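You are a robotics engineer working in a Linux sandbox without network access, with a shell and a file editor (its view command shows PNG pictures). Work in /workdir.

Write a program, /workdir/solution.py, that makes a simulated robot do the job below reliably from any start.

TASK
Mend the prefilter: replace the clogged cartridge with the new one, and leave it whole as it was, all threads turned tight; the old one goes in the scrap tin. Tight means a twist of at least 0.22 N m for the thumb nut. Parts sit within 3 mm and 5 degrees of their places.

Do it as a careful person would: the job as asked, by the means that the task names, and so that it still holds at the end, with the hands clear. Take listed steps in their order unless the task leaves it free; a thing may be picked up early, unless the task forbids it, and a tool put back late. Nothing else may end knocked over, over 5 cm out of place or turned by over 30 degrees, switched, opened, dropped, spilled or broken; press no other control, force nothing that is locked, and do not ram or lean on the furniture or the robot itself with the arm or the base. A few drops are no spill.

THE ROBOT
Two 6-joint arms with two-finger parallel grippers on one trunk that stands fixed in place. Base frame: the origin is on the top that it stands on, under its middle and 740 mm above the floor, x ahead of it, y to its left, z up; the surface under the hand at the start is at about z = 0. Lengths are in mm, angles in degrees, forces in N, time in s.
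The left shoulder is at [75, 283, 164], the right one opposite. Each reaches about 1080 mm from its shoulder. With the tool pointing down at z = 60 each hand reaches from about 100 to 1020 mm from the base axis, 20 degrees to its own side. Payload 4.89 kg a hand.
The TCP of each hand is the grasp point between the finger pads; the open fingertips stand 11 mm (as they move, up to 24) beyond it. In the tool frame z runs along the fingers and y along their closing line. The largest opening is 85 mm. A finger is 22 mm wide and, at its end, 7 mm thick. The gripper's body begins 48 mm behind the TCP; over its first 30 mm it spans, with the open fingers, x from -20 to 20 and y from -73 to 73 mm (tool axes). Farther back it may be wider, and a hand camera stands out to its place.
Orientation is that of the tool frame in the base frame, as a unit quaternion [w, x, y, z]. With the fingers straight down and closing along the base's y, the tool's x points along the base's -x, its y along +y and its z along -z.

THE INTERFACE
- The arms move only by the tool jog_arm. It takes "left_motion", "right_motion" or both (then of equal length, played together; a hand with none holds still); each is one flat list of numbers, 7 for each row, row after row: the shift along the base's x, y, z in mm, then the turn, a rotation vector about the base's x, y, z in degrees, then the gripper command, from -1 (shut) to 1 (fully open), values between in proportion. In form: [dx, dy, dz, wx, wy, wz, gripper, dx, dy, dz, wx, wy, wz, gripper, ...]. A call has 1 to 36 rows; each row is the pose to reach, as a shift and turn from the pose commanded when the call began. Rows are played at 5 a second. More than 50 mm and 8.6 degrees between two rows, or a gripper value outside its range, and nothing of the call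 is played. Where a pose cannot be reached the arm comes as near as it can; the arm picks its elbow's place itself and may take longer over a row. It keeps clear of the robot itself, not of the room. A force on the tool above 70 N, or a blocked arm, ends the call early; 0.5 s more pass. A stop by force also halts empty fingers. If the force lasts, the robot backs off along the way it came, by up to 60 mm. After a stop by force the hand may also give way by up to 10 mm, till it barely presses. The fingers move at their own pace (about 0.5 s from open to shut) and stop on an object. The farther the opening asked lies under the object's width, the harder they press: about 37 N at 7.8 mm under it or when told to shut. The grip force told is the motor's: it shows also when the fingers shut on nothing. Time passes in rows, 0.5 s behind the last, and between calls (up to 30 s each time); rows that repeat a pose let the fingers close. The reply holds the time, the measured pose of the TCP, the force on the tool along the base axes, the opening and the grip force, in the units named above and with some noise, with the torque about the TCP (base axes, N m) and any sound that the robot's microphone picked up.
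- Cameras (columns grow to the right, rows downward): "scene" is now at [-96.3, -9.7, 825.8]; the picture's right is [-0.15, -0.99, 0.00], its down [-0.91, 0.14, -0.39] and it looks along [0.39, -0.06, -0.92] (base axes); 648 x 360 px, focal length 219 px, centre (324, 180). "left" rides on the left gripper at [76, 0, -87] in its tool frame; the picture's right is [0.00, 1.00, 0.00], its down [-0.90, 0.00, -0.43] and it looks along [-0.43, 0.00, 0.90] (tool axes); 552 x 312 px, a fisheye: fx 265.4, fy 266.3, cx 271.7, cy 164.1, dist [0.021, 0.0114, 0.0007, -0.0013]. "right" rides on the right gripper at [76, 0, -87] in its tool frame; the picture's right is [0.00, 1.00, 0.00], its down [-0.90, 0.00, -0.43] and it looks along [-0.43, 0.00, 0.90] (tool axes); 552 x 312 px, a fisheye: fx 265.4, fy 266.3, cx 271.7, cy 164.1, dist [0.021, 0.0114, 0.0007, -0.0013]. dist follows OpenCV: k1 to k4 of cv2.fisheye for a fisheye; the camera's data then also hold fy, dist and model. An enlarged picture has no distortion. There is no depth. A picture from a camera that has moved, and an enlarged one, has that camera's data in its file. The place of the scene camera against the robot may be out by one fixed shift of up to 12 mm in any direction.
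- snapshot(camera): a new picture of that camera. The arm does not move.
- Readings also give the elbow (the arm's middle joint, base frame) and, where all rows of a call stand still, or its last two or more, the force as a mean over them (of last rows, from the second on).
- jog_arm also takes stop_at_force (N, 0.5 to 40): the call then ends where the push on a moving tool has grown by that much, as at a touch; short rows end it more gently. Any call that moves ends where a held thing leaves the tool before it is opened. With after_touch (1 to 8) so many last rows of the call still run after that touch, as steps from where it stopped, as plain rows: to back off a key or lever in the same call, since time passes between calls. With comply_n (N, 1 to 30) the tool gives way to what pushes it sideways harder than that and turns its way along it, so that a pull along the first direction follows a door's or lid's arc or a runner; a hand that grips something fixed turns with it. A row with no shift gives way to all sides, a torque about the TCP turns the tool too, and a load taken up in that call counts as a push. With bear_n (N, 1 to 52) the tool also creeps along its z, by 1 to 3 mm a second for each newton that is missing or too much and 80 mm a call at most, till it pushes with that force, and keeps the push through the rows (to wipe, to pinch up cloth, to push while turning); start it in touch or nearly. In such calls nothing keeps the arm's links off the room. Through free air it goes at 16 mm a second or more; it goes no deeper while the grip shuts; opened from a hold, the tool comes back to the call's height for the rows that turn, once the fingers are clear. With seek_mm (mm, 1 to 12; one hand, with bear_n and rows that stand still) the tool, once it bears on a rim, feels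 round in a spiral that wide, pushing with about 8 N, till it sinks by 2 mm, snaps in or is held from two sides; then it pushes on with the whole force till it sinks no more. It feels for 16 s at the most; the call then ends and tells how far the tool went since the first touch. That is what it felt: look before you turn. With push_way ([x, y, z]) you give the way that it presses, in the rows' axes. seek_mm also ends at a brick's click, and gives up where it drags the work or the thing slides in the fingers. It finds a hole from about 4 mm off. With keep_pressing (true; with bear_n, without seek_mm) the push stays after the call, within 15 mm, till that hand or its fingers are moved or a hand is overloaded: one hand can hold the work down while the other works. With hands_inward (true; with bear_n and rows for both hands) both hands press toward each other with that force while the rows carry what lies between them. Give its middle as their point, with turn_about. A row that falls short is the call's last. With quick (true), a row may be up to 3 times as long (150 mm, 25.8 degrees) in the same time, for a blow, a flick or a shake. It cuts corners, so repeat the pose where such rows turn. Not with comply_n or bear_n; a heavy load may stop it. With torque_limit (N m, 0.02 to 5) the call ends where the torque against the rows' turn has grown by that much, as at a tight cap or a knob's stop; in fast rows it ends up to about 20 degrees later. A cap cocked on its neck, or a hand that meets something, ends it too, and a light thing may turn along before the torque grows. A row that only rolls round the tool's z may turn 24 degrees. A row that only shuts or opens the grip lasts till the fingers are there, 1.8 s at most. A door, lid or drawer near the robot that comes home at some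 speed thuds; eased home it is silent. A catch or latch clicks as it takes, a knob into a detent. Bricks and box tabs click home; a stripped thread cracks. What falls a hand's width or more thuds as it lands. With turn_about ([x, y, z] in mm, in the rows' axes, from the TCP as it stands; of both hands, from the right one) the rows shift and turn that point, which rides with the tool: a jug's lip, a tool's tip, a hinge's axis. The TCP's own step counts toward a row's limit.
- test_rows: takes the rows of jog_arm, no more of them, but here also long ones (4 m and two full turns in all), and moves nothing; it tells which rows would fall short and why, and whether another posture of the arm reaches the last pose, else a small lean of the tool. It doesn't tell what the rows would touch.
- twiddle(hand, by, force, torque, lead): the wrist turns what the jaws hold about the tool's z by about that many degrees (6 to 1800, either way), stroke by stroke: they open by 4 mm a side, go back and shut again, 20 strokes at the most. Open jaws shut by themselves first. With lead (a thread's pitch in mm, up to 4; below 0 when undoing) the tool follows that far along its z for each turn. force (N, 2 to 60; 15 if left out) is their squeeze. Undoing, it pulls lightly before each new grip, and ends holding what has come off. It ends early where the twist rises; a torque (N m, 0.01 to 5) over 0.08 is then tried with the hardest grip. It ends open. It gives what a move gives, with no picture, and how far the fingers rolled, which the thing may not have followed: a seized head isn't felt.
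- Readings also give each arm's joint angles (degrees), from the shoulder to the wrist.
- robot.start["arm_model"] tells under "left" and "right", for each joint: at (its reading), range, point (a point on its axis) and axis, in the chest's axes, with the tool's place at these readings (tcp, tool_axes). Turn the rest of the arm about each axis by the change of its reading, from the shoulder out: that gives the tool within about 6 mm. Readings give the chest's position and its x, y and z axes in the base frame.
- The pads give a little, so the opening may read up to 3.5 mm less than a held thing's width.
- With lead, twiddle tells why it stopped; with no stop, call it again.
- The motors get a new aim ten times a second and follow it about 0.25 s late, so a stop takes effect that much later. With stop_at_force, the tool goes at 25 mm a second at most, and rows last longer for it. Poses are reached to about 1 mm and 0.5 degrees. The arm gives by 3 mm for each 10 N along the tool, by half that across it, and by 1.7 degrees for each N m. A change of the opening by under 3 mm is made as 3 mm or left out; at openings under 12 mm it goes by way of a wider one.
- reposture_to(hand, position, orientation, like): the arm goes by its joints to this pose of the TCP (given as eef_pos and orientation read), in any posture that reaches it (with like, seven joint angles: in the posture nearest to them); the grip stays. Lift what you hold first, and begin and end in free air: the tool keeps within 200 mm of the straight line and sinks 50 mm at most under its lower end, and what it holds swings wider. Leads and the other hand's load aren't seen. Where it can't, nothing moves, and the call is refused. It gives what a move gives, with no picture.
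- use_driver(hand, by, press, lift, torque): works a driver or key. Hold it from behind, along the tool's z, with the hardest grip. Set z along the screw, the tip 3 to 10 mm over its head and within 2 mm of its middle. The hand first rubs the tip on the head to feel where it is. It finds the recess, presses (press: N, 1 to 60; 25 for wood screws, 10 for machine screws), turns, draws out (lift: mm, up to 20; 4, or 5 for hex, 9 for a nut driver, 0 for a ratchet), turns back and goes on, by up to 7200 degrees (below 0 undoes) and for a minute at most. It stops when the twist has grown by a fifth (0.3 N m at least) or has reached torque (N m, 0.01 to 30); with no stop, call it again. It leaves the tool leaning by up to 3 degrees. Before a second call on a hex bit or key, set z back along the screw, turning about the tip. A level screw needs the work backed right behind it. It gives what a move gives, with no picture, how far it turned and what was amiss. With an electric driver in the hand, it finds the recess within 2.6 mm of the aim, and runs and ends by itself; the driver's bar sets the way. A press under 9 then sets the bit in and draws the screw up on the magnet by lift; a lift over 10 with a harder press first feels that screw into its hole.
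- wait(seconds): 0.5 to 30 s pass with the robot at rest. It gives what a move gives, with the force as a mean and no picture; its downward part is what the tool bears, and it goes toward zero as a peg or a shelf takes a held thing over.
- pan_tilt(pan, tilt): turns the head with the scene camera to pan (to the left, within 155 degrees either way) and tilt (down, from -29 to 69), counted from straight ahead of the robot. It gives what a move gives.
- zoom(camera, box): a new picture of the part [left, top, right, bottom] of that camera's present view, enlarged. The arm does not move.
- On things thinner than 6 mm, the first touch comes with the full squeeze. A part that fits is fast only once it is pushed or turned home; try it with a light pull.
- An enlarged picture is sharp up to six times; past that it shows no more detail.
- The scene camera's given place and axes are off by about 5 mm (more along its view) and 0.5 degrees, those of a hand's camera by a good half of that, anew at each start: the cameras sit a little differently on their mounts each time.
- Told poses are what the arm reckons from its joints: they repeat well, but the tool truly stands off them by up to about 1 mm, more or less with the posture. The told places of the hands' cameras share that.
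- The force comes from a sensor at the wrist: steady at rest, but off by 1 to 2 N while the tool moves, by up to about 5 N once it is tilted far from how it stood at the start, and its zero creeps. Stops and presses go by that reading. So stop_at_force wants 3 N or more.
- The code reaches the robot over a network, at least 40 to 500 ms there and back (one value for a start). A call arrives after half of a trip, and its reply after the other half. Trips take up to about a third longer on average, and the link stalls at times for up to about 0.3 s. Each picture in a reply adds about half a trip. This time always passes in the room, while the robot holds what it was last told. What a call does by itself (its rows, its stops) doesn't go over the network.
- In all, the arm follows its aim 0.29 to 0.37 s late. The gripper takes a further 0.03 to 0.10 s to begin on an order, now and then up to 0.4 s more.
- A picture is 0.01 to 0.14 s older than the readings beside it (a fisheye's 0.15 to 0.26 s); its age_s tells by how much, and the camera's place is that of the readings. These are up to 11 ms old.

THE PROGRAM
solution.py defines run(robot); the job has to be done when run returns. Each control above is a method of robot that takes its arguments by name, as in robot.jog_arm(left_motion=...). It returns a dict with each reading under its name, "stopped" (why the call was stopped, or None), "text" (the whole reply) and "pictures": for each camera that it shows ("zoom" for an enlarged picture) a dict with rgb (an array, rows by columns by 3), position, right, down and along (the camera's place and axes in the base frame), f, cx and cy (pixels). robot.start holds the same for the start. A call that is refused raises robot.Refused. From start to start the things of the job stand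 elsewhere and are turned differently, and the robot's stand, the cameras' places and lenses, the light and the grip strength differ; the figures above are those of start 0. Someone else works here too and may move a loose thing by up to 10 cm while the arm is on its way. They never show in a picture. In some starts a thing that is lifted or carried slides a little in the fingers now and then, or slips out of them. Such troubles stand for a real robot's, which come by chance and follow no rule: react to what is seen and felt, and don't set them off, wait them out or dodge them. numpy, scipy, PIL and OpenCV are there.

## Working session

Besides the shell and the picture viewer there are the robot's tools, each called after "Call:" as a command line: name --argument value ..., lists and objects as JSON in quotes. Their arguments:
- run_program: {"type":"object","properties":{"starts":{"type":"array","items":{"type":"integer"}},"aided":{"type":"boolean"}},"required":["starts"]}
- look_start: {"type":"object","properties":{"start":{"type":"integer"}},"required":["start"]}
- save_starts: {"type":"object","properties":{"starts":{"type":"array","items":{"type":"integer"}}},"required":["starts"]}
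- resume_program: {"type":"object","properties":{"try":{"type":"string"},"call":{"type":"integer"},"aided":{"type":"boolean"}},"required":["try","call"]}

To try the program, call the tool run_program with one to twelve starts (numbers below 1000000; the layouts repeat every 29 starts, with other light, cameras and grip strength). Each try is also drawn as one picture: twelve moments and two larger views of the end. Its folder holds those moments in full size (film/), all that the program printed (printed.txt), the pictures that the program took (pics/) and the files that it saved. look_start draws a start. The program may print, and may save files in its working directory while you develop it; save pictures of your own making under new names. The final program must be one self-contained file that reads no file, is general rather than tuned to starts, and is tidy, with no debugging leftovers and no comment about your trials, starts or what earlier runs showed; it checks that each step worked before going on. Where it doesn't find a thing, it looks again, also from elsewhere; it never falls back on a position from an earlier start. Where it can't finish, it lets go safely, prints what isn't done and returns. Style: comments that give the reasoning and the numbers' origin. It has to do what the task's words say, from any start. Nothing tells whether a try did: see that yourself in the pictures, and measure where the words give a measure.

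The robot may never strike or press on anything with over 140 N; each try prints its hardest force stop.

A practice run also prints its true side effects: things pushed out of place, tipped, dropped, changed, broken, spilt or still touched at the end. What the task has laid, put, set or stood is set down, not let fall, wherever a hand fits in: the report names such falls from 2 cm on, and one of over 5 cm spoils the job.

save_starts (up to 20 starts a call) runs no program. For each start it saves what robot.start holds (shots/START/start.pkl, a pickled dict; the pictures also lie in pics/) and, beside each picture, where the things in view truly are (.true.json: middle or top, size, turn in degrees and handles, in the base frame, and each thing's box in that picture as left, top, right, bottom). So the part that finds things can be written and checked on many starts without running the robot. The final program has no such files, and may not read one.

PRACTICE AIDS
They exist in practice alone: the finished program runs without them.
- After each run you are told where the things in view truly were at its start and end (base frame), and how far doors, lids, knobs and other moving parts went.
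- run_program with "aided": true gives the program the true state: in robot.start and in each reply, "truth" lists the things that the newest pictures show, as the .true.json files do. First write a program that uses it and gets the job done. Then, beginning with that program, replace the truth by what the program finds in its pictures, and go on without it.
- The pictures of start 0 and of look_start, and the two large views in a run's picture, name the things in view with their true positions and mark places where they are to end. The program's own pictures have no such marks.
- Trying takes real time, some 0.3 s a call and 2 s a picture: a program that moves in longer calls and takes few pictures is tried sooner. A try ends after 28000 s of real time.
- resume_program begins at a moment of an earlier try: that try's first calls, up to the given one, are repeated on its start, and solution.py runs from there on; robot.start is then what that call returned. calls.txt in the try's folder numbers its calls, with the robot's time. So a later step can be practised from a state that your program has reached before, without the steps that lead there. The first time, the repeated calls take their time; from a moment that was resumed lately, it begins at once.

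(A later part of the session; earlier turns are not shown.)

```bash
cd /workdir && ls && wc -l src/*.py dev/*.py && cat src/a_head.py && cat src/b_vision.py
```

```text
dev
mont.py
old
pics
runs
shots
showtruth.py
solution.py
src
start0
   106 src/a_head.py
   381 src/b_vision.py
   333 src/c_arm.py
   733 src/d_job.py
  1553 dev/S.py
    80 dev/ba.py
   145 dev/base.py
   216 dev/baseline_solution.py
     1 dev/c1.py
    15 dev/data.py
    54 dev/dbg.py
    20 dev/e1.py
    11 dev/e10.py
    12 dev/e11.py
    18 dev/e12.py
    15 dev/e2.py
    30 dev/e3.py
    40 dev/e4.py
    38 dev/e5.py
    36 dev/e6.py
    11 dev/e7.py
     6 dev/e8.py
    12 dev/e9.py
    17 dev/fk.py
    15 dev/h6.py
    68 dev/lib0.py
     3 dev/quiet.py
   158 dev/v1.py
    19 dev/vd.py
    45 dev/x1.py
    20 dev/x2.py
    26 dev/x3.py
  4237 total
"""Mend the rainwater prefilter.

The filter is a stack on a threaded rod that stands in a base screwed to the
bench: cartridge, sealing disc, housing, thumb nut.  The program takes the
stack apart, stands the parts on free bench, puts the clogged cartridge in the
scrap tin, builds the stack up again round the new one and tightens the nut.

The head camera finds things roughly.  Each hand camera is calibrated on the
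filter itself and then measures every part before it is gripped, while it is
held and after it is put down.  Whatever is let go is first felt to stand.

Lengths are in mm, angles in degrees, forces in N and twists in N m, in the
base frame unless a comment says otherwise.
"""
from collections import namedtuple
from copy import copy
from itertools import product

import cv2
import numpy as np
from scipy.optimize import least_squares
from scipy.spatial.transform import Rotation

# ---------------------------------------------------------------- the things

# Every part is round about its own z, with z = 0 at its foot.  The sizes are
# the parts' own, as measured in close-up pictures.
#   face    inner radius, outer radius and height of a ring of plain colour
#   solids  the cylinders it is made of, the widest first: radius, bottom, top
#           and the depth of the nut's six lobes
#   bore    radius of the hole in its foot
#   edges   what shows sharply from above: radius, height, which half, lobes
#   seat    height of the foot over the bench when the part is fitted
#   lift    height of the TCP over the part's top in the grip: the fingertips
#           reach 22 past the TCP and must stop short of the next shoulder
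#   width   what the jaws read when they hold it
#   rests   how it can come to rest: tilt, and height of the foot over the bench
Part = namedtuple('Part', 'name colour height face solids bore edges seat lift width rests')

NUT = Part('thumb nut', 'red', 22, (0, 15, 21), ((17.6, 12, 21, 1.25), (9, 0.5, 12, 0)), 4.3,
           ((17.45, 20.9, 'far', 1.25), (17.7, 13.8, 'near', 1.25)),
           162, 6, 37.6, ((0, 0), (51, 6.5), (90, 19), (180, 22)))
HOUSING = Part('housing', 'blue', 136, (19, 31, 121), ((33, 0, 121, 0), (18, 121, 135.5, 0)), 0,
               ((33, 118, 'near', 0), (32.9, 121.1, 'far', 0), (17.2, 136, 'all', 0),
                (4.55, 136, 'all', 0)), 26, 10, 36.1, ((0, 0), (90, 33)))
DISC = Part('sealing disc', 'black', 18, (7, 23, 3), ((25, 0, 3, 0), (11, 3, 17.5, 0)), 5.6,
            ((24.9, -0.3, 'near', 0), (25, 2.8, 'far', 0), (10.2, 17.8, 'all', 0),
             (4.55, 17.8, 'all', 0)), 121, 12, 22.0, ((0, 0), (136, 20), (180, 18)))
OLD = Part('clogged cartridge', 'brown', 95, (13, 22, 95), ((23.7, 0, 95, 0),), 0,
           ((23.2, 95, 'all', 0), (9.5, 93, 'all', 0), (24, 95, 'flanks', 0)),
           26, 7, 47.9, ((0, 0), (90, 24)))
NEW = OLD._replace(name='new cartridge', colour='white')
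# The whole filter as it shows from above: the nut's head over the housing's cap.
FILTER = Part('prefilter', 'red', 184, (0, 15, 183), ((17.6, 147, 183, 1.25),), 0,
              ((17.45, 182.9, 'far', 1.25), (17.7, 175.8, 'near', 1.25),
               (33, 144, 'near', 0), (32.9, 147.1, 'far', 0)), 0, 0, 0, ())

ROD_TOP = 174
PITCH = 1.0                              # the rod is M6
TIN_RIM, TIN_FLOOR = 35, 4               # heights
TIN_SIZE = np.array([146, 116])          # between the middles of its walls

# Colours against the grey bench, which cancels the light's and the camera's
# cast: log(red / green), log(blue / green), log brightness, and how far each
# strays between light and shade.
COLOURS = {'red': ((0.68, -0.04, -0.16), (0.25, 0.2, 1.0)),
           'blue': ((-0.2, 0.31, -0.3), (0.13, 0.15, 0.8)),
           'brown': ((0.3, -0.23, -0.47), (0.12, 0.12, 0.8)),
           'black': ((0.0, 0.04, -0.65), (0.1, 0.1, 0.4)),
           'white': ((0.03, -0.04, 0.3), (0.1, 0.1, 0.6))}

UP = np.array([0.0, 0.0, 1.0])
PLUMB = np.eye(3)


class Mishap(Exception):
    """A step went wrong in a way that a fresh look and another go may mend."""


def turn(degrees):
    """The matrix of a rotation vector."""
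    return Rotation.from_rotvec(degrees, degrees=True).as_matrix()


def swing(start, end):
    """The matrix of the shortest turn from one direction to another."""
    return Rotation.align_vectors([end], [start])[0].as_matrix()


def between(a, b):
    """The angle of two unit vectors."""
    return float(np.degrees(np.arccos(np.clip(a @ b, -1, 1))))


def at_height(point, z):
    return np.array([point[0], point[1], z], float)


def apart(a, b):
    """The distance of two points as seen from above."""
    return float(np.hypot(a[0] - b[0], a[1] - b[1]))


def tilt_of(axes):
    return between(axes[:, 2], UP)


# -------------------------------------------------------------------- seeing

CELL = 1.5      # grid of the plan views: about a pixel of an unenlarged picture

# foot and axes: the part's pose.  quality: the share of its edges that were
# found where the pose puts them.  mount: see View.
Sighting = namedtuple('Sighting', 'foot axes quality mount')


class View:
    """A picture and its camera.

    hand is (TCP, tool axes, opening) if the camera rides on a gripper.  mount
    is then the camera's place in the tool frame and its turn against the told
    axes.  Reckoning its place from the TCP, not from the picture's own data,
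    puts what it sees in the very frame in which the hand is steered.
    """

    def __init__(self, picture, hand=None, mount=None):
        self.picture, self.hand, self.mount = picture, hand, mount
        # Logarithms make an edge equally strong in light and in shade; the 12
        # keeps the grain of black areas from looking like edges.
        self.log = cv2.GaussianBlur(np.log(picture['rgb'].astype(np.float32) + 12), (0, 0), 0.8)

    def turned(self, axes):
        """This view of a world that is turned so that these axes stand upright."""
        view = copy(self)
        view.picture = {**self.picture, **{key: np.dot(self.picture[key], axes)
                                           for key in ('right', 'down', 'along')}}
        view.hand = self.hand[0] @ axes, axes.T @ self.hand[1], self.hand[2]
        return view

    def camera(self, extra=0):
        """The camera's place and axes, with extra added to the mount."""
        axes = np.array([self.picture[key] for key in ('right', 'down', 'along')], float)
        if self.hand is None:
            return np.array(self.picture['position'], float), axes
        (tcp, tool, _), mount = self.hand, self.mount + extra
        return tcp + tool @ mount[:3], axes @ turn(tool @ mount[3:]).T

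    def project(self, points, extra=0):
        eye, axes = self.camera(extra)
        lens = self.picture
        x, y, z = np.moveaxis((points - eye) @ axes.T, -1, 0)
        if lens.get('model') == 'fisheye':
            radius = np.hypot(x, y) + 1e-9
            angle = np.arctan2(radius, z)
            scale = angle * np.polyval([*lens['dist'][::-1], 1], angle ** 2) / radius
        else:
            scale = 1 / np.maximum(z, 1e-3)
        return np.stack([lens['f'] * x * scale + lens['cx'],
                         lens.get('fy', lens['f']) * y * scale + lens['cy']], -1)

    def sees(self, points, extra=0):
        """Which points lie in the picture and not behind a finger."""
        pixels = self.project(points, extra)
        rows, columns = self.log.shape[:2]
        seen = (pixels > 3).all(-1) & (pixels < (columns - 4, rows - 4)).all(-1)
        if self.hand is None:
            return seen
        # The fingers fill |x| < 13, z < 24 of the tool frame outside the opening.
        tcp, tool, opening = self.hand
        eye = (self.camera(extra)[0] - tcp) @ tool
        x, y, z = np.moveaxis((points - tcp) @ tool - eye, -1, 0)
        x, z = np.minimum(x, -1e-6), np.maximum(z, 1e-6)
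        enter = (13 - eye[0]) / x
        leave = np.minimum(np.minimum((-13 - eye[0]) / x, (24 - eye[2]) / z), 1)
        return seen & ~((enter < leave) & (np.abs(eye[1] + leave * y) > opening / 2 - 1.5))

    def tint(self):
        """The picture in the terms of COLOURS.  Most of its middle shows bench."""
        rows, columns = self.log.shape[:2]
        middle = self.log[rows // 8:rows * 5 // 8, columns // 5:columns * 4 // 5]
        red, green, blue = np.moveaxis(self.log - np.median(middle, axis=(0, 1)), -1, 0)
        bright = (red + green + blue) / 3
        bleached = 1 + 1.5 * np.maximum(bright - 0.1, 0)    # sunlight washes colours out
        return np.dstack([(red - green) * bleached, (blue - green) * bleached, bright])

    def likeness(self, colour):
        mean, spread = COLOURS[colour]
        return np.exp(-0.5 * (((self.tint() - mean) / spread) ** 2).sum(2)).astype(np.float32)

    def plan(self, image, cells, z):
        """An image of this view redrawn as a map of the plane at height z."""
        return sample(image, self.project(cells + z * UP))

    def grain(self, cells, z):
        """Edge directions in that map, as doubled angles so that the sign drops out."""
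        flat = self.plan(self.log, cells, z)
        slope = (cv2.Sobel(flat, -1, 1, 0) + 1j * cv2.Sobel(flat, -1, 0, 1)) / 8
        square = (slope ** 2).sum(2)
        field = cv2.blur(np.dstack([square.real, square.imag, (abs(slope) ** 2).sum(2)]), (3, 3))
        # A step of 4 % a cell is well over the grain and counts half.
        return field[..., :2] / (field[..., 2:] + 0.04 ** 2) * self.sees(cells + z * UP)[..., None]


def sample(image, pixels):
    pixels = pixels.astype(np.float32)
    return cv2.remap(image, pixels[..., 0], pixels[..., 1], cv2.INTER_LINEAR,
                     borderMode=cv2.BORDER_REPLICATE)


def grid(centre, reach):
    steps = np.arange(-round(reach / CELL), round(reach / CELL) + 1) * CELL
    x, y = np.meshgrid(centre[0] + steps, centre[1] + steps)
    return np.dstack([x, y, 0 * x])


def correlate(image, kernel):
    return cv2.filter2D(image, -1, kernel, borderType=cv2.BORDER_CONSTANT)


def ring_mean(image, inner, outer):
    radius = np.linalg.norm(grid((0, 0), outer), axis=2)
    kernel = ((radius >= inner) & (radius <= outer)).astype(np.float32)
    return correlate(image, kernel / kernel.sum())


def rim_score(grain, points, normals):
    """For each cell, how much of this outline, centred there, runs along edges."""
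    half = int(np.abs(points).max() / CELL) + 2
    kernel = np.zeros((2 * half + 1, 2 * half + 1, 2), np.float32)
    columns, rows = (np.round(points / CELL).astype(int) + half).T
    np.add.at(kernel, (rows, columns), np.c_[np.cos(2 * normals), np.sin(2 * normals)])
    return sum(correlate(grain[..., k], kernel[..., k]) for k in (0, 1)) / len(points)


def box_score(grain, size, yaw, corner):
    """rim_score of a rectangle, leaving out its corners."""
    run = np.linspace(-1, 1, 30)
    length, width = np.asarray(size) / 2
    sides = [np.c_[run * (length - corner), np.full(30, s * width)] for s in (1, -1)]
    ends = [np.c_[np.full(30, s * length), run * (width - corner)] for s in (1, -1)]
    points = np.concatenate(sides + ends) @ turn(yaw * UP)[:2, :2].T
    return rim_score(grain, points, np.radians(np.repeat([90, 90, 0, 0], 30) + yaw))


def ring_score(view, part, cells, z):
    """For each cell, how well the part's larger rims show if its foot is there."""
    angles = np.radians(np.arange(0, 360, 3))
    circle = np.c_[np.cos(angles), np.sin(angles)]
    rims = [rim_score(view.grain(cells, z + height), radius * circle, angles)
            for radius, height, side, _ in part.edges if side in ('all', 'far') and radius > 8]
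    return np.prod(np.clip(rims, 0, 1), axis=0) ** (1 / len(rims))


def peak(score, cells):
    return cells[np.unravel_index(score.argmax(), score.shape)]


def guesses(view, part, centre, reach):
    """The likeliest feet of a standing part round centre, at centre's height."""
    cells, z = grid(centre, reach + 40), centre[2]
    inner, outer, height = part.face
    score = ring_mean(view.plan(view.likeness(part.colour), cells, z + height), inner, outer)
    score *= ring_score(view, part, cells, z)
    if part is FILTER:
        score *= np.sqrt(ring_mean(view.plan(view.likeness('blue'), cells, 147), 19, 31).clip(0))
    found = []
    while len(found) < 3 and score.max() > 0.12:        # bare bench stays under this
        found.append(at_height(peak(score, cells), z))
        score[np.linalg.norm(cells - peak(score, cells), axis=2) < 30] = 0
    return found


def find_tin(view, centre, reach):
    """The tin's middle, its yaw and the share of its rim that was seen."""
    cells = grid(centre, reach + 100)
    grain = view.grain(cells, TIN_RIM)
    best = None, 0, -1
    for yaw in range(0, 180, 4):
        score = box_score(grain, TIN_SIZE, yaw, corner=12)
        if score.max() > best[2]:
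            best = peak(score, cells), yaw, float(score.max())
    return best


def bare_bench(view, cells):
    """For each cell, how far it is to anything that doesn't look like bare bench."""
    tint = cv2.medianBlur(view.plan(view.tint(), cells, 0), 5)
    contrast = np.abs(tint - cv2.GaussianBlur(tint, (0, 0), 10 / CELL))
    marked = (contrast > (0.05, 0.05, 0.07)).any(2).astype(np.uint8)
    # What is under 6 mm across is a joint of the planks.
    marked = cv2.morphologyEx(marked, cv2.MORPH_OPEN, np.ones((4, 4), np.uint8))
    return CELL * cv2.distanceTransform((1 - marked) * view.sees(cells), cv2.DIST_L2, 5)


def rim(eye, radius, height, side='all', lobe=0):
    """Points of a round edge, or of its near or far half, each with its direction."""
    angles = np.radians(np.arange(0, 360, 5 if radius > 8 else 10))
    radii = radius + lobe * np.cos(6 * angles)
    edge = np.c_[radii * np.cos(angles), radii * np.sin(angles), np.full(len(radii), height)]
    way = np.roll(edge, -1, 0) - np.roll(edge, 1, 0)
    way /= np.linalg.norm(way, axis=1, keepdims=True)
    facing = np.cross(eye - edge, way)[:, 2] / np.linalg.norm(eye - edge, axis=1)
    return np.c_[edge, way][{'all': facing > -2, 'near': facing > 0.05, 'far': facing < -0.05}[side]]


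def flanks(eye, radius, bottom, top, step):
    """The same for the two lines along which a cylinder's wall turns away from eye."""
    spread = np.arccos(min(1, radius / max(np.hypot(*eye[:2]), 1)))
    angles = np.arctan2(eye[1], eye[0]) + np.array([spread, -spread] if spread > 0.5 else [])
    return np.reshape([[radius * np.cos(angle), radius * np.sin(angle), z, *UP]
                       for angle in angles for z in np.arange(bottom + step, top - 2, step)], (-1, 6))


def outline(part, eye):
    """Points of the part's edges that show from eye, and their directions (part's frame)."""
    if part.edges and eye[2] - part.height > 0.7 * np.hypot(*eye[:2]):
        pieces = [flanks(eye, edge[0], 0, edge[1], 4.5) if edge[2] == 'flanks' else rim(eye, *edge)
                  for edge in part.edges]
    else:
        pieces = [rim(eye, part.bore, 0)] if part.bore and eye[2] < 0 else []
        for radius, bottom, top, lobe in part.solids:
            pieces += [rim(eye, radius, bottom, lobe=lobe), rim(eye, radius, top, lobe=lobe)]
            pieces += [] if lobe else [flanks(eye, radius, bottom, top, 2)]
    points, ways = np.hsplit(np.concatenate(pieces), 2)
    rays = (eye - points) / np.linalg.norm(eye - points, axis=1, keepdims=True)
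    x, y, z = (points + np.geomspace(3, 100, 24)[:, None, None] * rays).T
    hidden = np.any([(np.hypot(x, y) < radius - lobe - 0.3) & (z > bottom) & (z < top - 0.3)
                     for radius, bottom, top, lobe in part.solids], axis=(0, 2))
    return points[~hidden], ways[~hidden]


def match(view, part, foot, axes, extra, window):
    """Seek the picture's edge within about window of each point of the outline.

    Returns the points (part's frame), the pixels found, the edge normals in mm
    per pixel and a weight for each; None if next to nothing is in view.
    """
    eye = view.camera(extra)[0]
    local, ways = outline(part, (eye - foot) @ axes)
    seen = view.sees(foot + local @ axes.T, extra)
    if seen.sum() < max(20, len(seen) / 3):
        return None
    local, ways = local[seen], ways[seen]
    pixels = view.project(foot + local @ axes.T, extra)
    along = view.project(foot + (local + 0.1 * ways) @ axes.T, extra) - pixels
    normals = along[:, ::-1] * (1, -1) / (np.linalg.norm(along, axis=1, keepdims=True) + 1e-9)
    mm_per_pixel = np.linalg.norm(foot + part.height * axes[:, 2] - eye) / view.picture['f']
    span = max(window / mm_per_pixel, 2)
    steps = np.arange(-np.ceil(span) - 1, np.ceil(span) + 1.1, 0.5)
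    profile = sample(view.log, pixels[:, None] + steps[:, None] * normals[:, None])
    slope = np.linalg.norm(profile[:, 2:] - profile[:, :-2], axis=2)
    before, here, after, steps = slope[:, :-2], slope[:, 1:-1], slope[:, 2:], steps[2:-2]
    merit = ((here >= after) & (here > before)) * np.sqrt(here) * np.exp(-(steps / span) ** 2)
    best = np.arange(len(local)), merit.argmax(1)
    before, here, after = before[best], here[best], after[best]
    # The top of the parabola through three slopes, half a pixel apart.
    offset = steps[best[1]] + 0.25 * (before - after) / np.minimum(before - 2 * here + after, -1e-6)
    weights = (merit[best] > 0) * here ** 2 / (here ** 2 + 0.04 ** 2)
    return local, pixels + offset[:, None] * normals, normals * mm_per_pixel, weights


def fit(views, part, foot, axes, rise, tilt=0, calibrate=False, windows=(3, 2, 1.5, 1, 0.7)):
    """Move the part's model from this pose till its outline lies on the pictures' edges.

    It slides and spins freely; rise and tilt tell how far it may be expected to
    be off in height and plumb.  With calibrate the camera's mount is fitted too,
    from the 3 mm and 0.3 degrees that the hand cameras are said to be off by.
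    """
    lobed = len(spins(part)) > 1
    slack = np.r_[5, 5, rise, tilt, tilt, 30 * lobed, np.repeat([3.5, 0.35], 3) * calibrate]
    free, state = slack > 0, np.zeros(12)

    def pose():
        # It tilts about its top, where most of the edges are.
        now = axes @ turn(state[3:6])
        return foot + state[:3] + part.height * (axes[:, 2] - now[:, 2]), now

    def misses():
        origin, now = pose()
        return np.concatenate([
            ((view.project(origin + local @ now.T, state[6:]) - pixels) * normals).sum(1)
            for view, (local, pixels, normals, _) in matched])

    def cost(values):
        state[free] = values
        miss = misses() / (window / 4)
        # Cauchy's loss: stray edges, of shadows or print, count for little.
        return np.r_[np.sign(miss) * np.sqrt(weights * np.log1p(miss ** 2)), values / slack[free]]

    for window in windows:
        matched = [(view, match(view, part, *pose(), state[6:], window)) for view in views]
        if any(found is None for _, found in matched):
            return Sighting(foot, axes, 0.0, views[0].mount)
        weights = np.concatenate([found[3] for _, found in matched])
        state[free] = least_squares(cost, state[free], x_scale=slack[free], max_nfev=12).x
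    # An edge counts if it is within about a pixel, and under a chamfer's width, of its place.
    tolerance = max(0.43 * windows[-1], np.linalg.norm(matched[0][1][2][0]))
    quality = np.mean((weights > 0.4) * np.exp(-(misses() / tolerance) ** 2))
    return Sighting(*pose(), float(quality), views[0].mount + state[6:])


def measure(view, part, foot, rise=2, tilt=0):
    """The pose of a part that stands within some 15 mm of there, or None if it doesn't."""
    cells = grid(foot, 55)
    near = np.linalg.norm(cells - at_height(foot, 0), axis=2) < 18
    likeliest = at_height(peak(ring_score(view, part, cells, foot[2]) * near, cells), foot[2])
    best = max((fit([view], part, start, turn(spin * UP), rise, tilt)
                for start in (foot, likeliest) for spin in spins(part)), key=lambda s: s.quality)
    # Chamfers double the edges a millimetre apart, so the fit may have caught on
    # the wrong ones: shake it along and across the line of sight.
    sight = view.camera()[1]
    for nudge in (sight[0], -sight[0], sight[1], -sight[1], 3 * sight[2], -3 * sight[2]):
        start = best.foot + nudge + part.height * (best.axes[:, 2] - UP)
        spin = Rotation.from_matrix(best.axes).as_rotvec(degrees=True)[2]
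        other = fit([view], part, start, turn(spin * UP), rise, tilt, windows=(1, 1, 0.7))
        best = max(best, other, key=lambda s: s.quality)
    # Chance edges meet up to a third of an outline, the part itself two thirds or more.
    return best if best.quality > 0.5 else None


def spins(part):
    """Turns about its own axis from which to start a fit: only the nut's lobes show them."""
    return (0, 20, 40) if part.solids[0][3] else (0,)


def pose_guesses(view, part, centre, reach):
    """Score, foot and axes, best first, for a part round centre that may lie any way up.

    Its outline changes with the line of sight, so the bench is searched tile by
    tile, each with the outline as it would show in the tile's middle.
    """
    count = int(np.ceil(reach / 60))
    half = reach / count
    steps = (2 * np.arange(count) + 1) * half - reach
    likeness, eye, found = view.likeness(part.colour), view.camera()[0], []
    # The housing's wall is clear: only its cap shows the colour.
    core = (125 if part is HOUSING else part.height / 2) * UP
    for (tilt, rise), x, y in product(part.rests, steps, steps):
        lean = turn([0, tilt, 0])
        middle = centre + (x, y, rise + (lean @ core)[2])
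        cells = grid(middle, half + 130 * (part is HOUSING) + 60)
        colour = ring_mean(view.plan(likeness, cells, middle[2]), 0, 10).clip(0)
        colour[np.abs(cells - at_height(middle, 0)).max(2) > half + 3] = 0
        if colour.max() < 0.15:
            continue
        grain = view.grain(cells, middle[2])
        for heading in range(0, 360 if tilt % 180 else 1, 10):
            axes = turn(heading * UP) @ lean
            points, ways = outline(part._replace(edges=()), (eye - middle) @ axes + core)
            # Where the rays through the outline, and through points just along it, meet the map.
            rays = middle - eye + (np.array([points, points + ways]) - core) @ axes.T
            here, along = (eye - middle + rays * (middle[2] - eye[2]) / rays[..., 2:])[..., :2]
            normals = np.arctan2(*(along - here).T[::-1]) + np.pi / 2
            score = rim_score(grain, here, normals) * np.sqrt(colour)
            found.append((score.max(), at_height(peak(score, cells), middle[2]) - axes @ core, axes))
    distinct = []
    for score, foot, axes in sorted(found, key=lambda guess: -guess[0]):
        if score > 0.12 and not any(apart(foot, other) < 25 and axes[:, 2] @ others[:, 2] > 0.85
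                                    for _, other, others in distinct):
            distinct.append((score, foot, axes))
    return [guess for guess in distinct if guess[0] > 0.5 * distinct[0][0]]


def middle_of(part, foot, axes):
    return foot + part.height / 2 * axes[:, 2]


def lowest(part, foot, axes):
    """The height of the part's lowest point."""
    return min(foot[2] + z * axes[2, 2] - radius * np.hypot(*axes[:2, 2])
               for radius, bottom, top, _ in part.solids for z in (bottom, top))


def measure_lying(views, part, rough_foot, rough_axes):
    """The pose of a part, any way up, that is within some 5 mm and 15 degrees of a guess."""
    foot, axes, quality, mount = max(
        (fit(views, part._replace(edges=()), rough_foot, rough_axes @ turn(spin * UP), 4, 5,
             windows=(6, 4, 3, 2, 2)) for spin in spins(part)), key=lambda s: s.quality)
    # It may lie on or against something, but that is less likely than the guess,
    # and it hardly lies in the bench.
    height, tilt = lowest(part, foot, axes), tilt_of(axes) - tilt_of(rough_axes)
    quality *= np.exp(-(height / (10 + part.height / 2 if height < 0 else 80)) ** 2 - (tilt / 50) ** 2)
    if height < 2 and abs(tilt) < 12:       # it rests on the bench as guessed
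        heading = np.degrees(np.arctan2(axes[1, 2], axes[0, 2]))
        middle, axes = middle_of(part, foot, axes), turn(heading * UP) @ turn([0, tilt_of(rough_axes), 0])
        foot = at_height(middle - part.height / 2 * axes[:, 2], rough_foot[2])
    return Sighting(foot, axes, quality, mount)
```

```bash
cd /workdir && cat src/c_arm.py && cat dev/x3.py dev/c1.py dev/dbg.py dev/mk.sh dev/ev.sh
```

```text
# -------------------------------------------------------------------- an arm

DOWN = np.diag([-1.0, 1.0, -1.0])       # tool axes at yaw 0: the camera is on the robot's side
TRAVEL = 310        # TCP height at which the fingertips clear the 265 mm leaflet
CARRY = 195         # height of a carried part's foot: clear of the whole filter
TIPS = 22.5         # how far the fingertips reach past the TCP when they hold a part
HOVER = 45          # TCP over a part's top for a close-up, with the fingertips still clear
PLAY = 18           # how much wider than a part the jaws open round it
# Out of the head camera's view and of the other arm's way.
REST = {'left': np.array([480.0, 400, 430]), 'right': np.array([480.0, -260, 430])}

# A wall runs close along the right arm's base, and test_rows knows nothing of
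# the room.  So the right elbow and wrist, some 65 mm thick about their middles,
# stay within 45 mm of the base's axis on that side; where a straight way would
# fold the elbow out farther, the hand goes round by DETOUR.
WALL_LIMIT = -465
DETOUR = np.array([400.0, -250, 0])

# The TCP's position, the tool's turn about the vertical (counted on past 180, as
# the wrist has to turn) and its lean in its own axes.
Pose = namedtuple('Pose', 'position yaw lean', defaults=[PLUMB])


def axes_of(pose):
    return turn(pose.yaw * UP) @ DOWN @ pose.lean


def pose_of(position, axes, about=0):
    """The pose with these tool axes whose yaw is nearest to about."""
    _, _, z, w = Rotation.from_matrix(axes @ DOWN).as_quat()
    yaw = 2 * np.degrees(np.arctan2(z, w))
    yaw += 360 * round((about - yaw) / 360)
    return Pose(position, yaw, DOWN @ turn(-yaw * UP) @ axes)


def pointing(position, yaw, way):
    """The pose whose tool is swung from straight down till it points this way."""
    return Pose(position, yaw, swing(UP, way @ turn(yaw * UP) @ DOWN))


def moved(pose, shift):
    return pose._replace(position=pose.position + shift)


def backed(pose, distance):
    return moved(pose, -distance * axes_of(pose)[:, 2])


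def hand_balls(pose, opening):
    """The hand as balls: their middles and radii.  The last six are the wrist, any way round."""
    half = opening / 2
    balls = [(x, side * y, z, radius) for side in (1, -1) for x, y, z, radius in (
        (6, half + 4, 18, 4), (-6, half + 4, 18, 4), (6, half + 5, 6, 5), (-6, half + 5, 6, 5),    # pads
        (0, half + 10, -8, 11), (0, half / 2 + 32, -35, 20), (0, 45, -63, 22))]                    # links
    balls += [(0, 0, -68, 20), (0, 0, -120, 45), (0, 0, -180, 45), (76, 0, -87, 32)]   # body, camera
    balls += [(*turn(bearing * UP)[:2, 0] * 100, -242, 60) for bearing in range(0, 360, 60)]
    balls = np.array(balls, float)
    return pose.position + balls[:, :3] @ axes_of(pose).T, balls[:, 3]


def line(start, goal, step, sweep):
    """Poses from start to goal, at most step mm and sweep degrees apart."""
    lean = Rotation.from_matrix(start.lean.T @ goal.lean).as_rotvec(degrees=True)
    shift, yaw = goal.position - start.position, goal.yaw - start.yaw
    count = int(max(np.linalg.norm(shift) / step, (abs(yaw) + np.linalg.norm(lean)) / sweep)) + 1
    return [Pose(start.position + k * shift, start.yaw + k * yaw, start.lean @ turn(k * lean))
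            for k in np.arange(1, count + 1) / count]


def rightmost_joint(pose):
    """The least y of the right arm's elbow and wrist at this pose.

    The lengths are those of robot.start['arm_model']: the arm turns about
    (60, -420) with its shoulder 164 high; upper arm 425, forearm 392; the wrist
    then steps 133 to the left, 100 ahead and 242 along the tool to the TCP.
    """
    tool = axes_of(pose)[:, 2]
    wrist = pose.position - 242 * tool - (60, -420, 164)
    bearing = np.arctan2(wrist[1], wrist[0]) - np.arcsin(min(1, 133 / np.hypot(*wrist[:2])))
    ahead = np.array([np.cos(bearing), np.sin(bearing), 0])
    step = np.cross(tool, np.cross(UP, ahead))
    wrist -= 100 * step / np.linalg.norm(step)
    out, span = wrist @ ahead, np.hypot(wrist @ ahead, wrist[2])
    bend = np.arccos(np.clip((425 ** 2 + span ** 2 - 392 ** 2) / (2 * 425 * span), -1, 1))
    elbow = 425 * np.cos(np.arctan2(wrist[2], out) + bend)
    return -420 + min(elbow * ahead[1], out * ahead[1])


class Arm:
    """One arm with its gripper and camera.  readings is shared by both arms."""

    def __init__(self, robot, readings, side):
        self.robot, self.readings, self.side = robot, readings, side
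        self.grip = 1.0                         # the gripper's standing order
        self.held = None                        # the part in the fingers
        self.width = 0                          # where they hold it
        self.grasp = None                       # its foot and its axis, in the tool frame
        self.rod = None                         # the rod's foot as this arm measures it
        picture = self.call('snapshot', camera=side)['pictures'][side]
        self.mount = np.r_[(picture['position'] - self.tcp) @ self.tool, 0, 0, 0]
        self.first_view = self.view(picture)

    # What the arm tells.

    @property
    def tcp(self):
        return np.array(self.readings[self.side + '_eef_pos'], float)

    @property
    def tool(self):
        w, x, y, z = self.readings[self.side + '_orientation']
        return Rotation.from_quat([x, y, z, w]).as_matrix()

    @property
    def opening(self):
        return self.readings[self.side + '_grip_width']

    def joint(self, index):
        """The first or last joint's angle; the two arms count them opposite ways round."""
        return self.readings[self.side + '_joint angles'][index] * (1 if self.side == 'left' else -1)

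    @property
    def pose(self):
        return pose_of(self.tcp, self.tool, about=self.joint(-1) - self.joint(0))

    @property
    def foot(self):
        """Where the held part's foot is."""
        return self.tcp + self.tool @ self.grasp[0]

    @property
    def part_axes(self):
        return self.tool @ swing(-UP, self.grasp[1]) @ DOWN

    @property
    def skew(self):
        """The held part's angle against a square grip from above."""
        return between(self.grasp[1], -UP)

    @property
    def slipped(self):
        return self.held is not None and self.opening < self.width - 5

    def call(self, control, **arguments):
        try:
            reply = getattr(self.robot, control)(**arguments)
        except self.robot.Refused as refusal:
            raise Mishap(f'{control} was refused: {refusal}') from refusal
        self.readings.update(reply)
        return reply

    # Looking.

    def view(self, picture):
        return View(picture, (self.tcp, self.tool, self.opening), self.mount)

    def snapshot(self):
        return self.view(self.call('snapshot', camera=self.side)['pictures'][self.side])

    def close_up(self, point, radius):
        # The camera rides on the tool, so the first picture tells where a point shows.
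        first = self.first_view
        point = first.hand[0] + first.hand[1] @ ((point - self.tcp) @ self.tool)
        half = radius * first.picture['f'] / np.linalg.norm(point - first.camera()[0])
        pixel, size = first.project(point), first.log.shape[1::-1]
        box = np.r_[np.maximum(pixel - half, 0), np.minimum(pixel + half, size)]
        reply = self.call('zoom', camera=self.side, box=[int(edge) for edge in box])
        return self.view(reply['pictures']['zoom'])

    def inspect(self, part, foot, axes=PLUMB, rise=2, tilt=0):
        """Measure a part that should be about there; None if it isn't."""
        view = self.close_up(foot + (part.height - 10) * axes[:, 2], part.face[1] + 28)
        seen = measure(view.turned(axes), part, foot @ axes, rise, tilt)
        return seen and seen._replace(foot=axes @ seen.foot, axes=axes @ seen.axes)

    # Moving.

    def rows(self, poses):
        numbers, last = [], np.zeros(3)
        for pose in poses:
            vector = Rotation.from_matrix(axes_of(pose) @ self.tool.T).as_rotvec(degrees=True)
            if vector @ last < -90 ** 2:        # past half a turn: keep counting on
                vector *= 1 - 360 / np.linalg.norm(vector)
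            numbers += [*(pose.position - self.tcp), *vector, self.grip]
            last = vector
        return [float(number) for number in numbers]

    def play(self, numbers, **options):
        """Run rows.  Tells whether one of the options' limits ended them."""
        stopped = self.call('jog_arm', **{self.side + '_motion': numbers}, **options)['stopped']
        if self.slipped:
            raise Mishap(f'the {self.held.name} slipped out of the fingers')
        if stopped and not options:
            raise Mishap(f'the {self.side} arm was stopped: {stopped}')
        return bool(stopped)

    def go(self, goal, speed=150, **options):
        """Move straight to a pose, and tell whether a limit ended the move first."""
        # Five rows a second; the last pose is repeated while the arm catches up.
        poses = line(self.pose, goal, speed / 5, 8) + [goal]
        for first in range(0, len(poses), 36):
            if self.play(self.rows(poses[first:first + 36]), **options):
                return True
        if np.linalg.norm(self.tcp - goal.position) > 6:
            raise Mishap(f'the {self.side} arm fell short of {goal.position.round()}')
        return False

    def settle(self, goal, speed=60):
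        """Go to a pose in free air and trim away what the arm is off by."""
        for _ in range(3):
            self.go(goal, speed)
            off = Rotation.from_matrix(axes_of(goal) @ self.tool.T).magnitude()
            if np.linalg.norm(self.tcp - goal.position) < 0.35 and np.degrees(off) < 0.3:
                return

    def feel(self, goal, force, speed=25):
        """Move slowly toward a pose.  Tells whether something was met with this force."""
        return self.go(goal, speed, stop_at_force=force)

    def shifted(self, shift):
        return moved(self.pose, shift)

    def lower(self, goal):
        """Come down through what should be free air, feeling for what may have been put there."""
        reach = self.tcp[2] - self.foot[2] if self.held else 24
        if self.tcp[2] > CARRY + reach > goal.position[2]:
            self.go(goal._replace(position=at_height(goal.position, CARRY + reach)))
        if self.feel(goal, 10):
            raise Mishap(f'something is in the way at {self.tcp.round()}')

    def travel_height(self, to):
        if self.held is None:
            return TRAVEL
        # The lower a part is carried, the less comes of a fall.  Only far behind
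        # the filter has the leaflet, which slopes back, risen to that height.
        low = CARRY + self.held.height + self.held.lift
        return low if max(self.tcp[0], to[0]) < self.rod[0] + 160 else max(low, TRAVEL)

    def rise(self):
        height = self.travel_height(self.tcp)
        if self.tcp[2] < height - 2:
            self.go(self.shifted((height - self.tcp[2]) * UP), 80 if self.held else 150)

    def route(self, goal, back=0):
        """The corners of a way up and over everything to above a pose, or None if there is none.

        The pose itself has to be in reach too, and the last back mm along its tool.
        """
        here, near = self.pose, backed(goal, back)
        height = max(self.travel_height(near.position), near.position[2])
        up = here._replace(position=at_height(here.position, max(height, here.position[2])))
        over = goal._replace(position=at_height(near.position, height))
        ways = [[up, over]]
        if self.side == 'right':
            ways.append([up, Pose(at_height(DETOUR, height), 0), over])
        for way in ways:
            corners = [here, *way, near, goal]
            poses = [pose for start, end in zip(corners, corners[1:]) for pose in line(start, end, 70, 30)]
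            if self.side == 'right':
                # An arm that stands past the limit already may come back from it.
                limit = min(WALL_LIMIT, rightmost_joint(here) - 5, rightmost_joint(up) - 5)
                if min(map(rightmost_joint, poses)) < limit:
                    continue
            rows = self.rows(poses[::-1][::len(poses) // 37 + 1][::-1])
            if 'every row is in reach' in self.robot.test_rows(**{self.side + '_motion': rows}):
                return way
        return None

    def travel(self, way):
        if way[0].position[2] > self.tcp[2] + 2:
            self.go(way[0], 80 if self.held else 150)
        for corner in way[1:]:
            self.go(corner, 120 if self.held else 200)

    def travel_to(self, goal):
        way = self.route(goal)
        if way is None:
            raise Mishap(f'the {self.side} arm has no way to {goal.position.round()}')
        self.travel(way)

    def rest(self):
        if np.linalg.norm(self.tcp - REST[self.side]) > 10:
            self.travel_to(Pose(REST[self.side], 0))

    # The wrist, for the nut.  Angles count anticlockwise as seen from above.

    def spin(self, angle, step=24, lead=0, **options):
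        """Roll the tool, following a thread of this lead.  Tells whether a limit ended it."""
        count = int(abs(angle) / (step - 0.1)) + 1
        axis, numbers = -self.tool[:, 2], []
        for k in np.arange(1, count + 1) / count:
            numbers += [*(k * angle / 360 * lead * axis), *(k * angle * axis), self.grip]
        return self.play([float(number) for number in numbers], **options)

    def wind_to(self, wrist):
        self.spin(wrist - self.joint(-1))

    # The fingers.

    def set_jaws(self, grip):
        self.grip = float(np.clip(grip, -1, 1))
        self.play([0, 0, 0, 0, 0, 0, self.grip] * 3)

    def open_for(self, width):
        self.held, opening = None, min(width + PLAY, 85)
        for _ in range(2):
            self.set_jaws(opening / 42.5 - 1)
            if abs(self.opening - opening) < 6:
                return
        raise Mishap('the jaws do not open')

    def clamp(self, part, width):
        for _ in range(2):
            self.set_jaws(-1)
            if abs(self.opening - width) < 3:
                self.held, self.width = part, width
                self.grasp = (part.height + part.lift) * UP, -UP
                return
        raise Mishap(f'the jaws shut to {self.opening} mm, which is not the {part.name}')

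    def check_grasp(self):
        """See how the part sits in the fingers now, for it may have slid.  Tells whether it shows."""
        seen = self.inspect(self.held, self.foot, self.part_axes, rise=4, tilt=6)
        if seen:
            self.grasp = (seen.foot - self.tcp) @ self.tool, seen.axes[:, 2] @ self.tool
        return seen is not None

    def holding_at(self, foot, yaw):
        """The pose in which the held part stands upright with its foot there."""
        own_foot, axis = self.grasp
        pose = Pose(foot, yaw, swing(axis, -UP))
        return moved(pose, -axes_of(pose) @ own_foot)

# ---- dev: drop parts on purpose
_rise=Arm.rise; _D={}; _run=run
def run(robot):
    rng=np.random.default_rng(int(abs(robot.start['left_eef_pos'][0])*10+abs(robot.start['chest position'][0])*10)+_SEED)
    _D['rng']=rng; _D['todo']=[_PARTS[k] for k in rng.permutation(len(_PARTS))[:_N]]; _L('PLAN',[p.name for p in _D['todo']])
    _run(robot)
def _r(self):
    _rise(self); part=self.held; job=_J[0]
    if part not in _D['todo'] or self.skew>10: return
    _D['todo'].remove(part); rng=_D['rng']
    for _ in range(200):
        spot=job.rod+turn(rng.uniform(0,360)*UP)[:,0]*rng.uniform(95,190)
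        if spot[0]>job.rod[0]+50 or job.room(part,spot)<_ROOM: continue
        ang=rng.uniform(50,100) if part.height<30 else rng.uniform(22,40)
        z=rng.uniform(260,290) if part.height<30 else part.height+rng.uniform(120,190)
        yaw=rng.uniform(-70,70)
        goal=Pose(at_height(spot,z),yaw,turn([0,ang,0]))
        way=self.route(goal._replace(position=at_height(spot,340)))
        if way and self.route(goal): break
    self.travel(way); self.go(goal)
    self.call('jog_arm',**{self.side+'_motion':[0,0,0,0,0,0,1]*4+[0,0,0,0,0,0,-1]*4})
    self.held=None; self.go(Pose(at_height(spot,340),0)); self.held=part; self.grasp=(0*UP,-UP)
    _L('DROP',part.name,spot,'z %.0f ang %.0f'%(z,ang))
    raise Mishap('dropped on purpose')
Arm.rise=_r
_SEED=0; _N=5; _ROOM=30; _PARTS=[NUT,HOUSING,DISC,OLD,NEW]

# ---- dev only
import builtins, traceback, time
np.set_printoptions(precision=1, suppress=True, linewidth=200)
_log=open('log.txt','w'); _J=[None]; _n=[0]
def _L(*a):
    t=_J[0].left.readings['t'] if _J[0] else 0
    builtins.print(f'[{t:.0f} #{_n[0]}]',*a,file=_log,flush=True)
def print(*a): _L('PRINT',*a); builtins.print(*a)
_TN={'thumb nut':'thumb nut','housing':'filter housing','sealing disc':'sealing disc','clogged cartridge':'clogged cartridge','new cartridge':'new cartridge','prefilter':'filter housing'}
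_K={}
def _tr(part):
    t=_K.get(_TN[part.name]); return t and (t['centre'],t['foot_top_z'][0],t['yaw'],t['tilt'])
def _p(x):
    if isinstance(x,Pose): return f'P({x.position} yaw {x.yaw:.0f} lean {between(axes_of(x)[:,2],-UP):.0f})'
    return x.name if isinstance(x,Part) else x.side if isinstance(x,Arm) else x
_call=Arm.call
def _c(self,control,**a):
    r=_call(self,control,**a); _n[0]+=1
    for t in r.get('truth') or []: _K[t['name']]=t
    ex=[l for l in r['text'].split('\n') if control=='jog_arm' and (not l.startswith(('t:','left','right','chest','head pan','stop','hardest')) or 'out of reach' in l)]
    if ex: _L('TEXT',ex)
    if r.get('stopped') and control=='jog_arm': _L('   stop',r['stopped'][:150] if 'as much as' not in r['stopped'] else '',{k:v for k,v in a.items() if 'motion' not in k},self.tcp,'yaw %.1f'%self.pose.yaw,r[self.side+'_force'],_tr(self.held) if self.held else '')
    return r
Arm.call=_c
_insp=Arm.inspect
def _i(self,part,foot,axes=PLUMB,rise=2,tilt=0):
    s=_insp(self,part,foot,axes,rise,tilt)
    _L('   inspect',part.name,'exp',foot,'->',*((s.foot,'dtilt %.1f q %.2f'%(between(s.axes[:,2],axes[:,2]),s.quality),'spin %.1f'%(np.degrees(np.arctan2(s.axes[1,0],s.axes[0,0]))%60) if part is NUT else '') if s else ['NONE']),_tr(part) or '')
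    return s
Arm.inspect=_i
_ml=measure_lying; _ML=[]
def measure_lying(*a):
    s=_ml(*a); _ML.append(s); return s
_ft=find_tin
def find_tin(view,c,r):
    o=_ft(view,c,r); _L('   tin',o[0],o[1],round(o[2],2)); return o
def _wrap(cls,name):
    f=getattr(cls,name)
    def g(self,*a,**k):
        if cls is Job: _J[0]=self
        if name!='reach': _L(name,(self.arm if cls is Job else self).side,*[_p(x) for x in a if not isinstance(x,list)])
        r=f(self,*a,**k)
        if name=='reach': _L('   reach',self.arm.side,_p(r),next((i for i,x in enumerate(a[0]) if x is r),None),'of',len(a[0]))
        if name=='calibrate': _L('   rod',self.arm.rod,'mount',self.arm.mount)
        if name=='check_grasp': _L('   grasp top',self.grasp[0]+self.held.height*self.grasp[1],np.degrees(self.grasp[1][:2]))
        if name=='clamp': _L('   opening',self.opening,self.readings[self.side+'_force'])
        if name=='tighten': _L('   tight',r,'yaw %.1f'%self.arm.pose.yaw,_tr(NUT))
        if name=='identify':
            _L('   identified',r,*['| %s t%.0f q%.2f'%(middle_of(a[0],s.foot,s.axes),tilt_of(s.axes),s.quality) for s in sorted(_ML,key=lambda s:-s.quality)[:3]],_tr(a[0])); _ML.clear()
        return r
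    setattr(cls,name,g)
for _m in 'get_ready calibrate take_off discard put_on fasten clear_up free_hand search identify reach grip_askew hand_over take_from set_down unscrew start_thread screw_on tighten fit_on_rod scrap grip'.split(): _wrap(Job,_m)
for _m in 'check_grasp clamp'.split(): _wrap(Arm,_m)
#!/bin/sh
# mk.sh [extra dev files...]  -> solution.py
cd /workdir; cat src/[a-z]_*.py "$@" > solution.py; cat src/[a-z]_*.py > dev/S.py
#!/bin/sh
# ev.sh runprefix : mishaps and the stop lines before them
cd /workdir; for d in runs/$1_*; do echo "== $d $(tail -1 $d/log.txt | cut -c1-70)"; grep -hE "left the tool|Mishap|TEXT|stopped in row.*(blocked|limit at)" $d/log.txt | sed 's/stop stopped in row//; s/; the commanded pose is now the measured one//; s/PRINT Mishap://; s/the held thing left the tool/LEFT/' | grep -v "slipped out" | cut -c1-${2:-170} | head -${3:-8}; done
```

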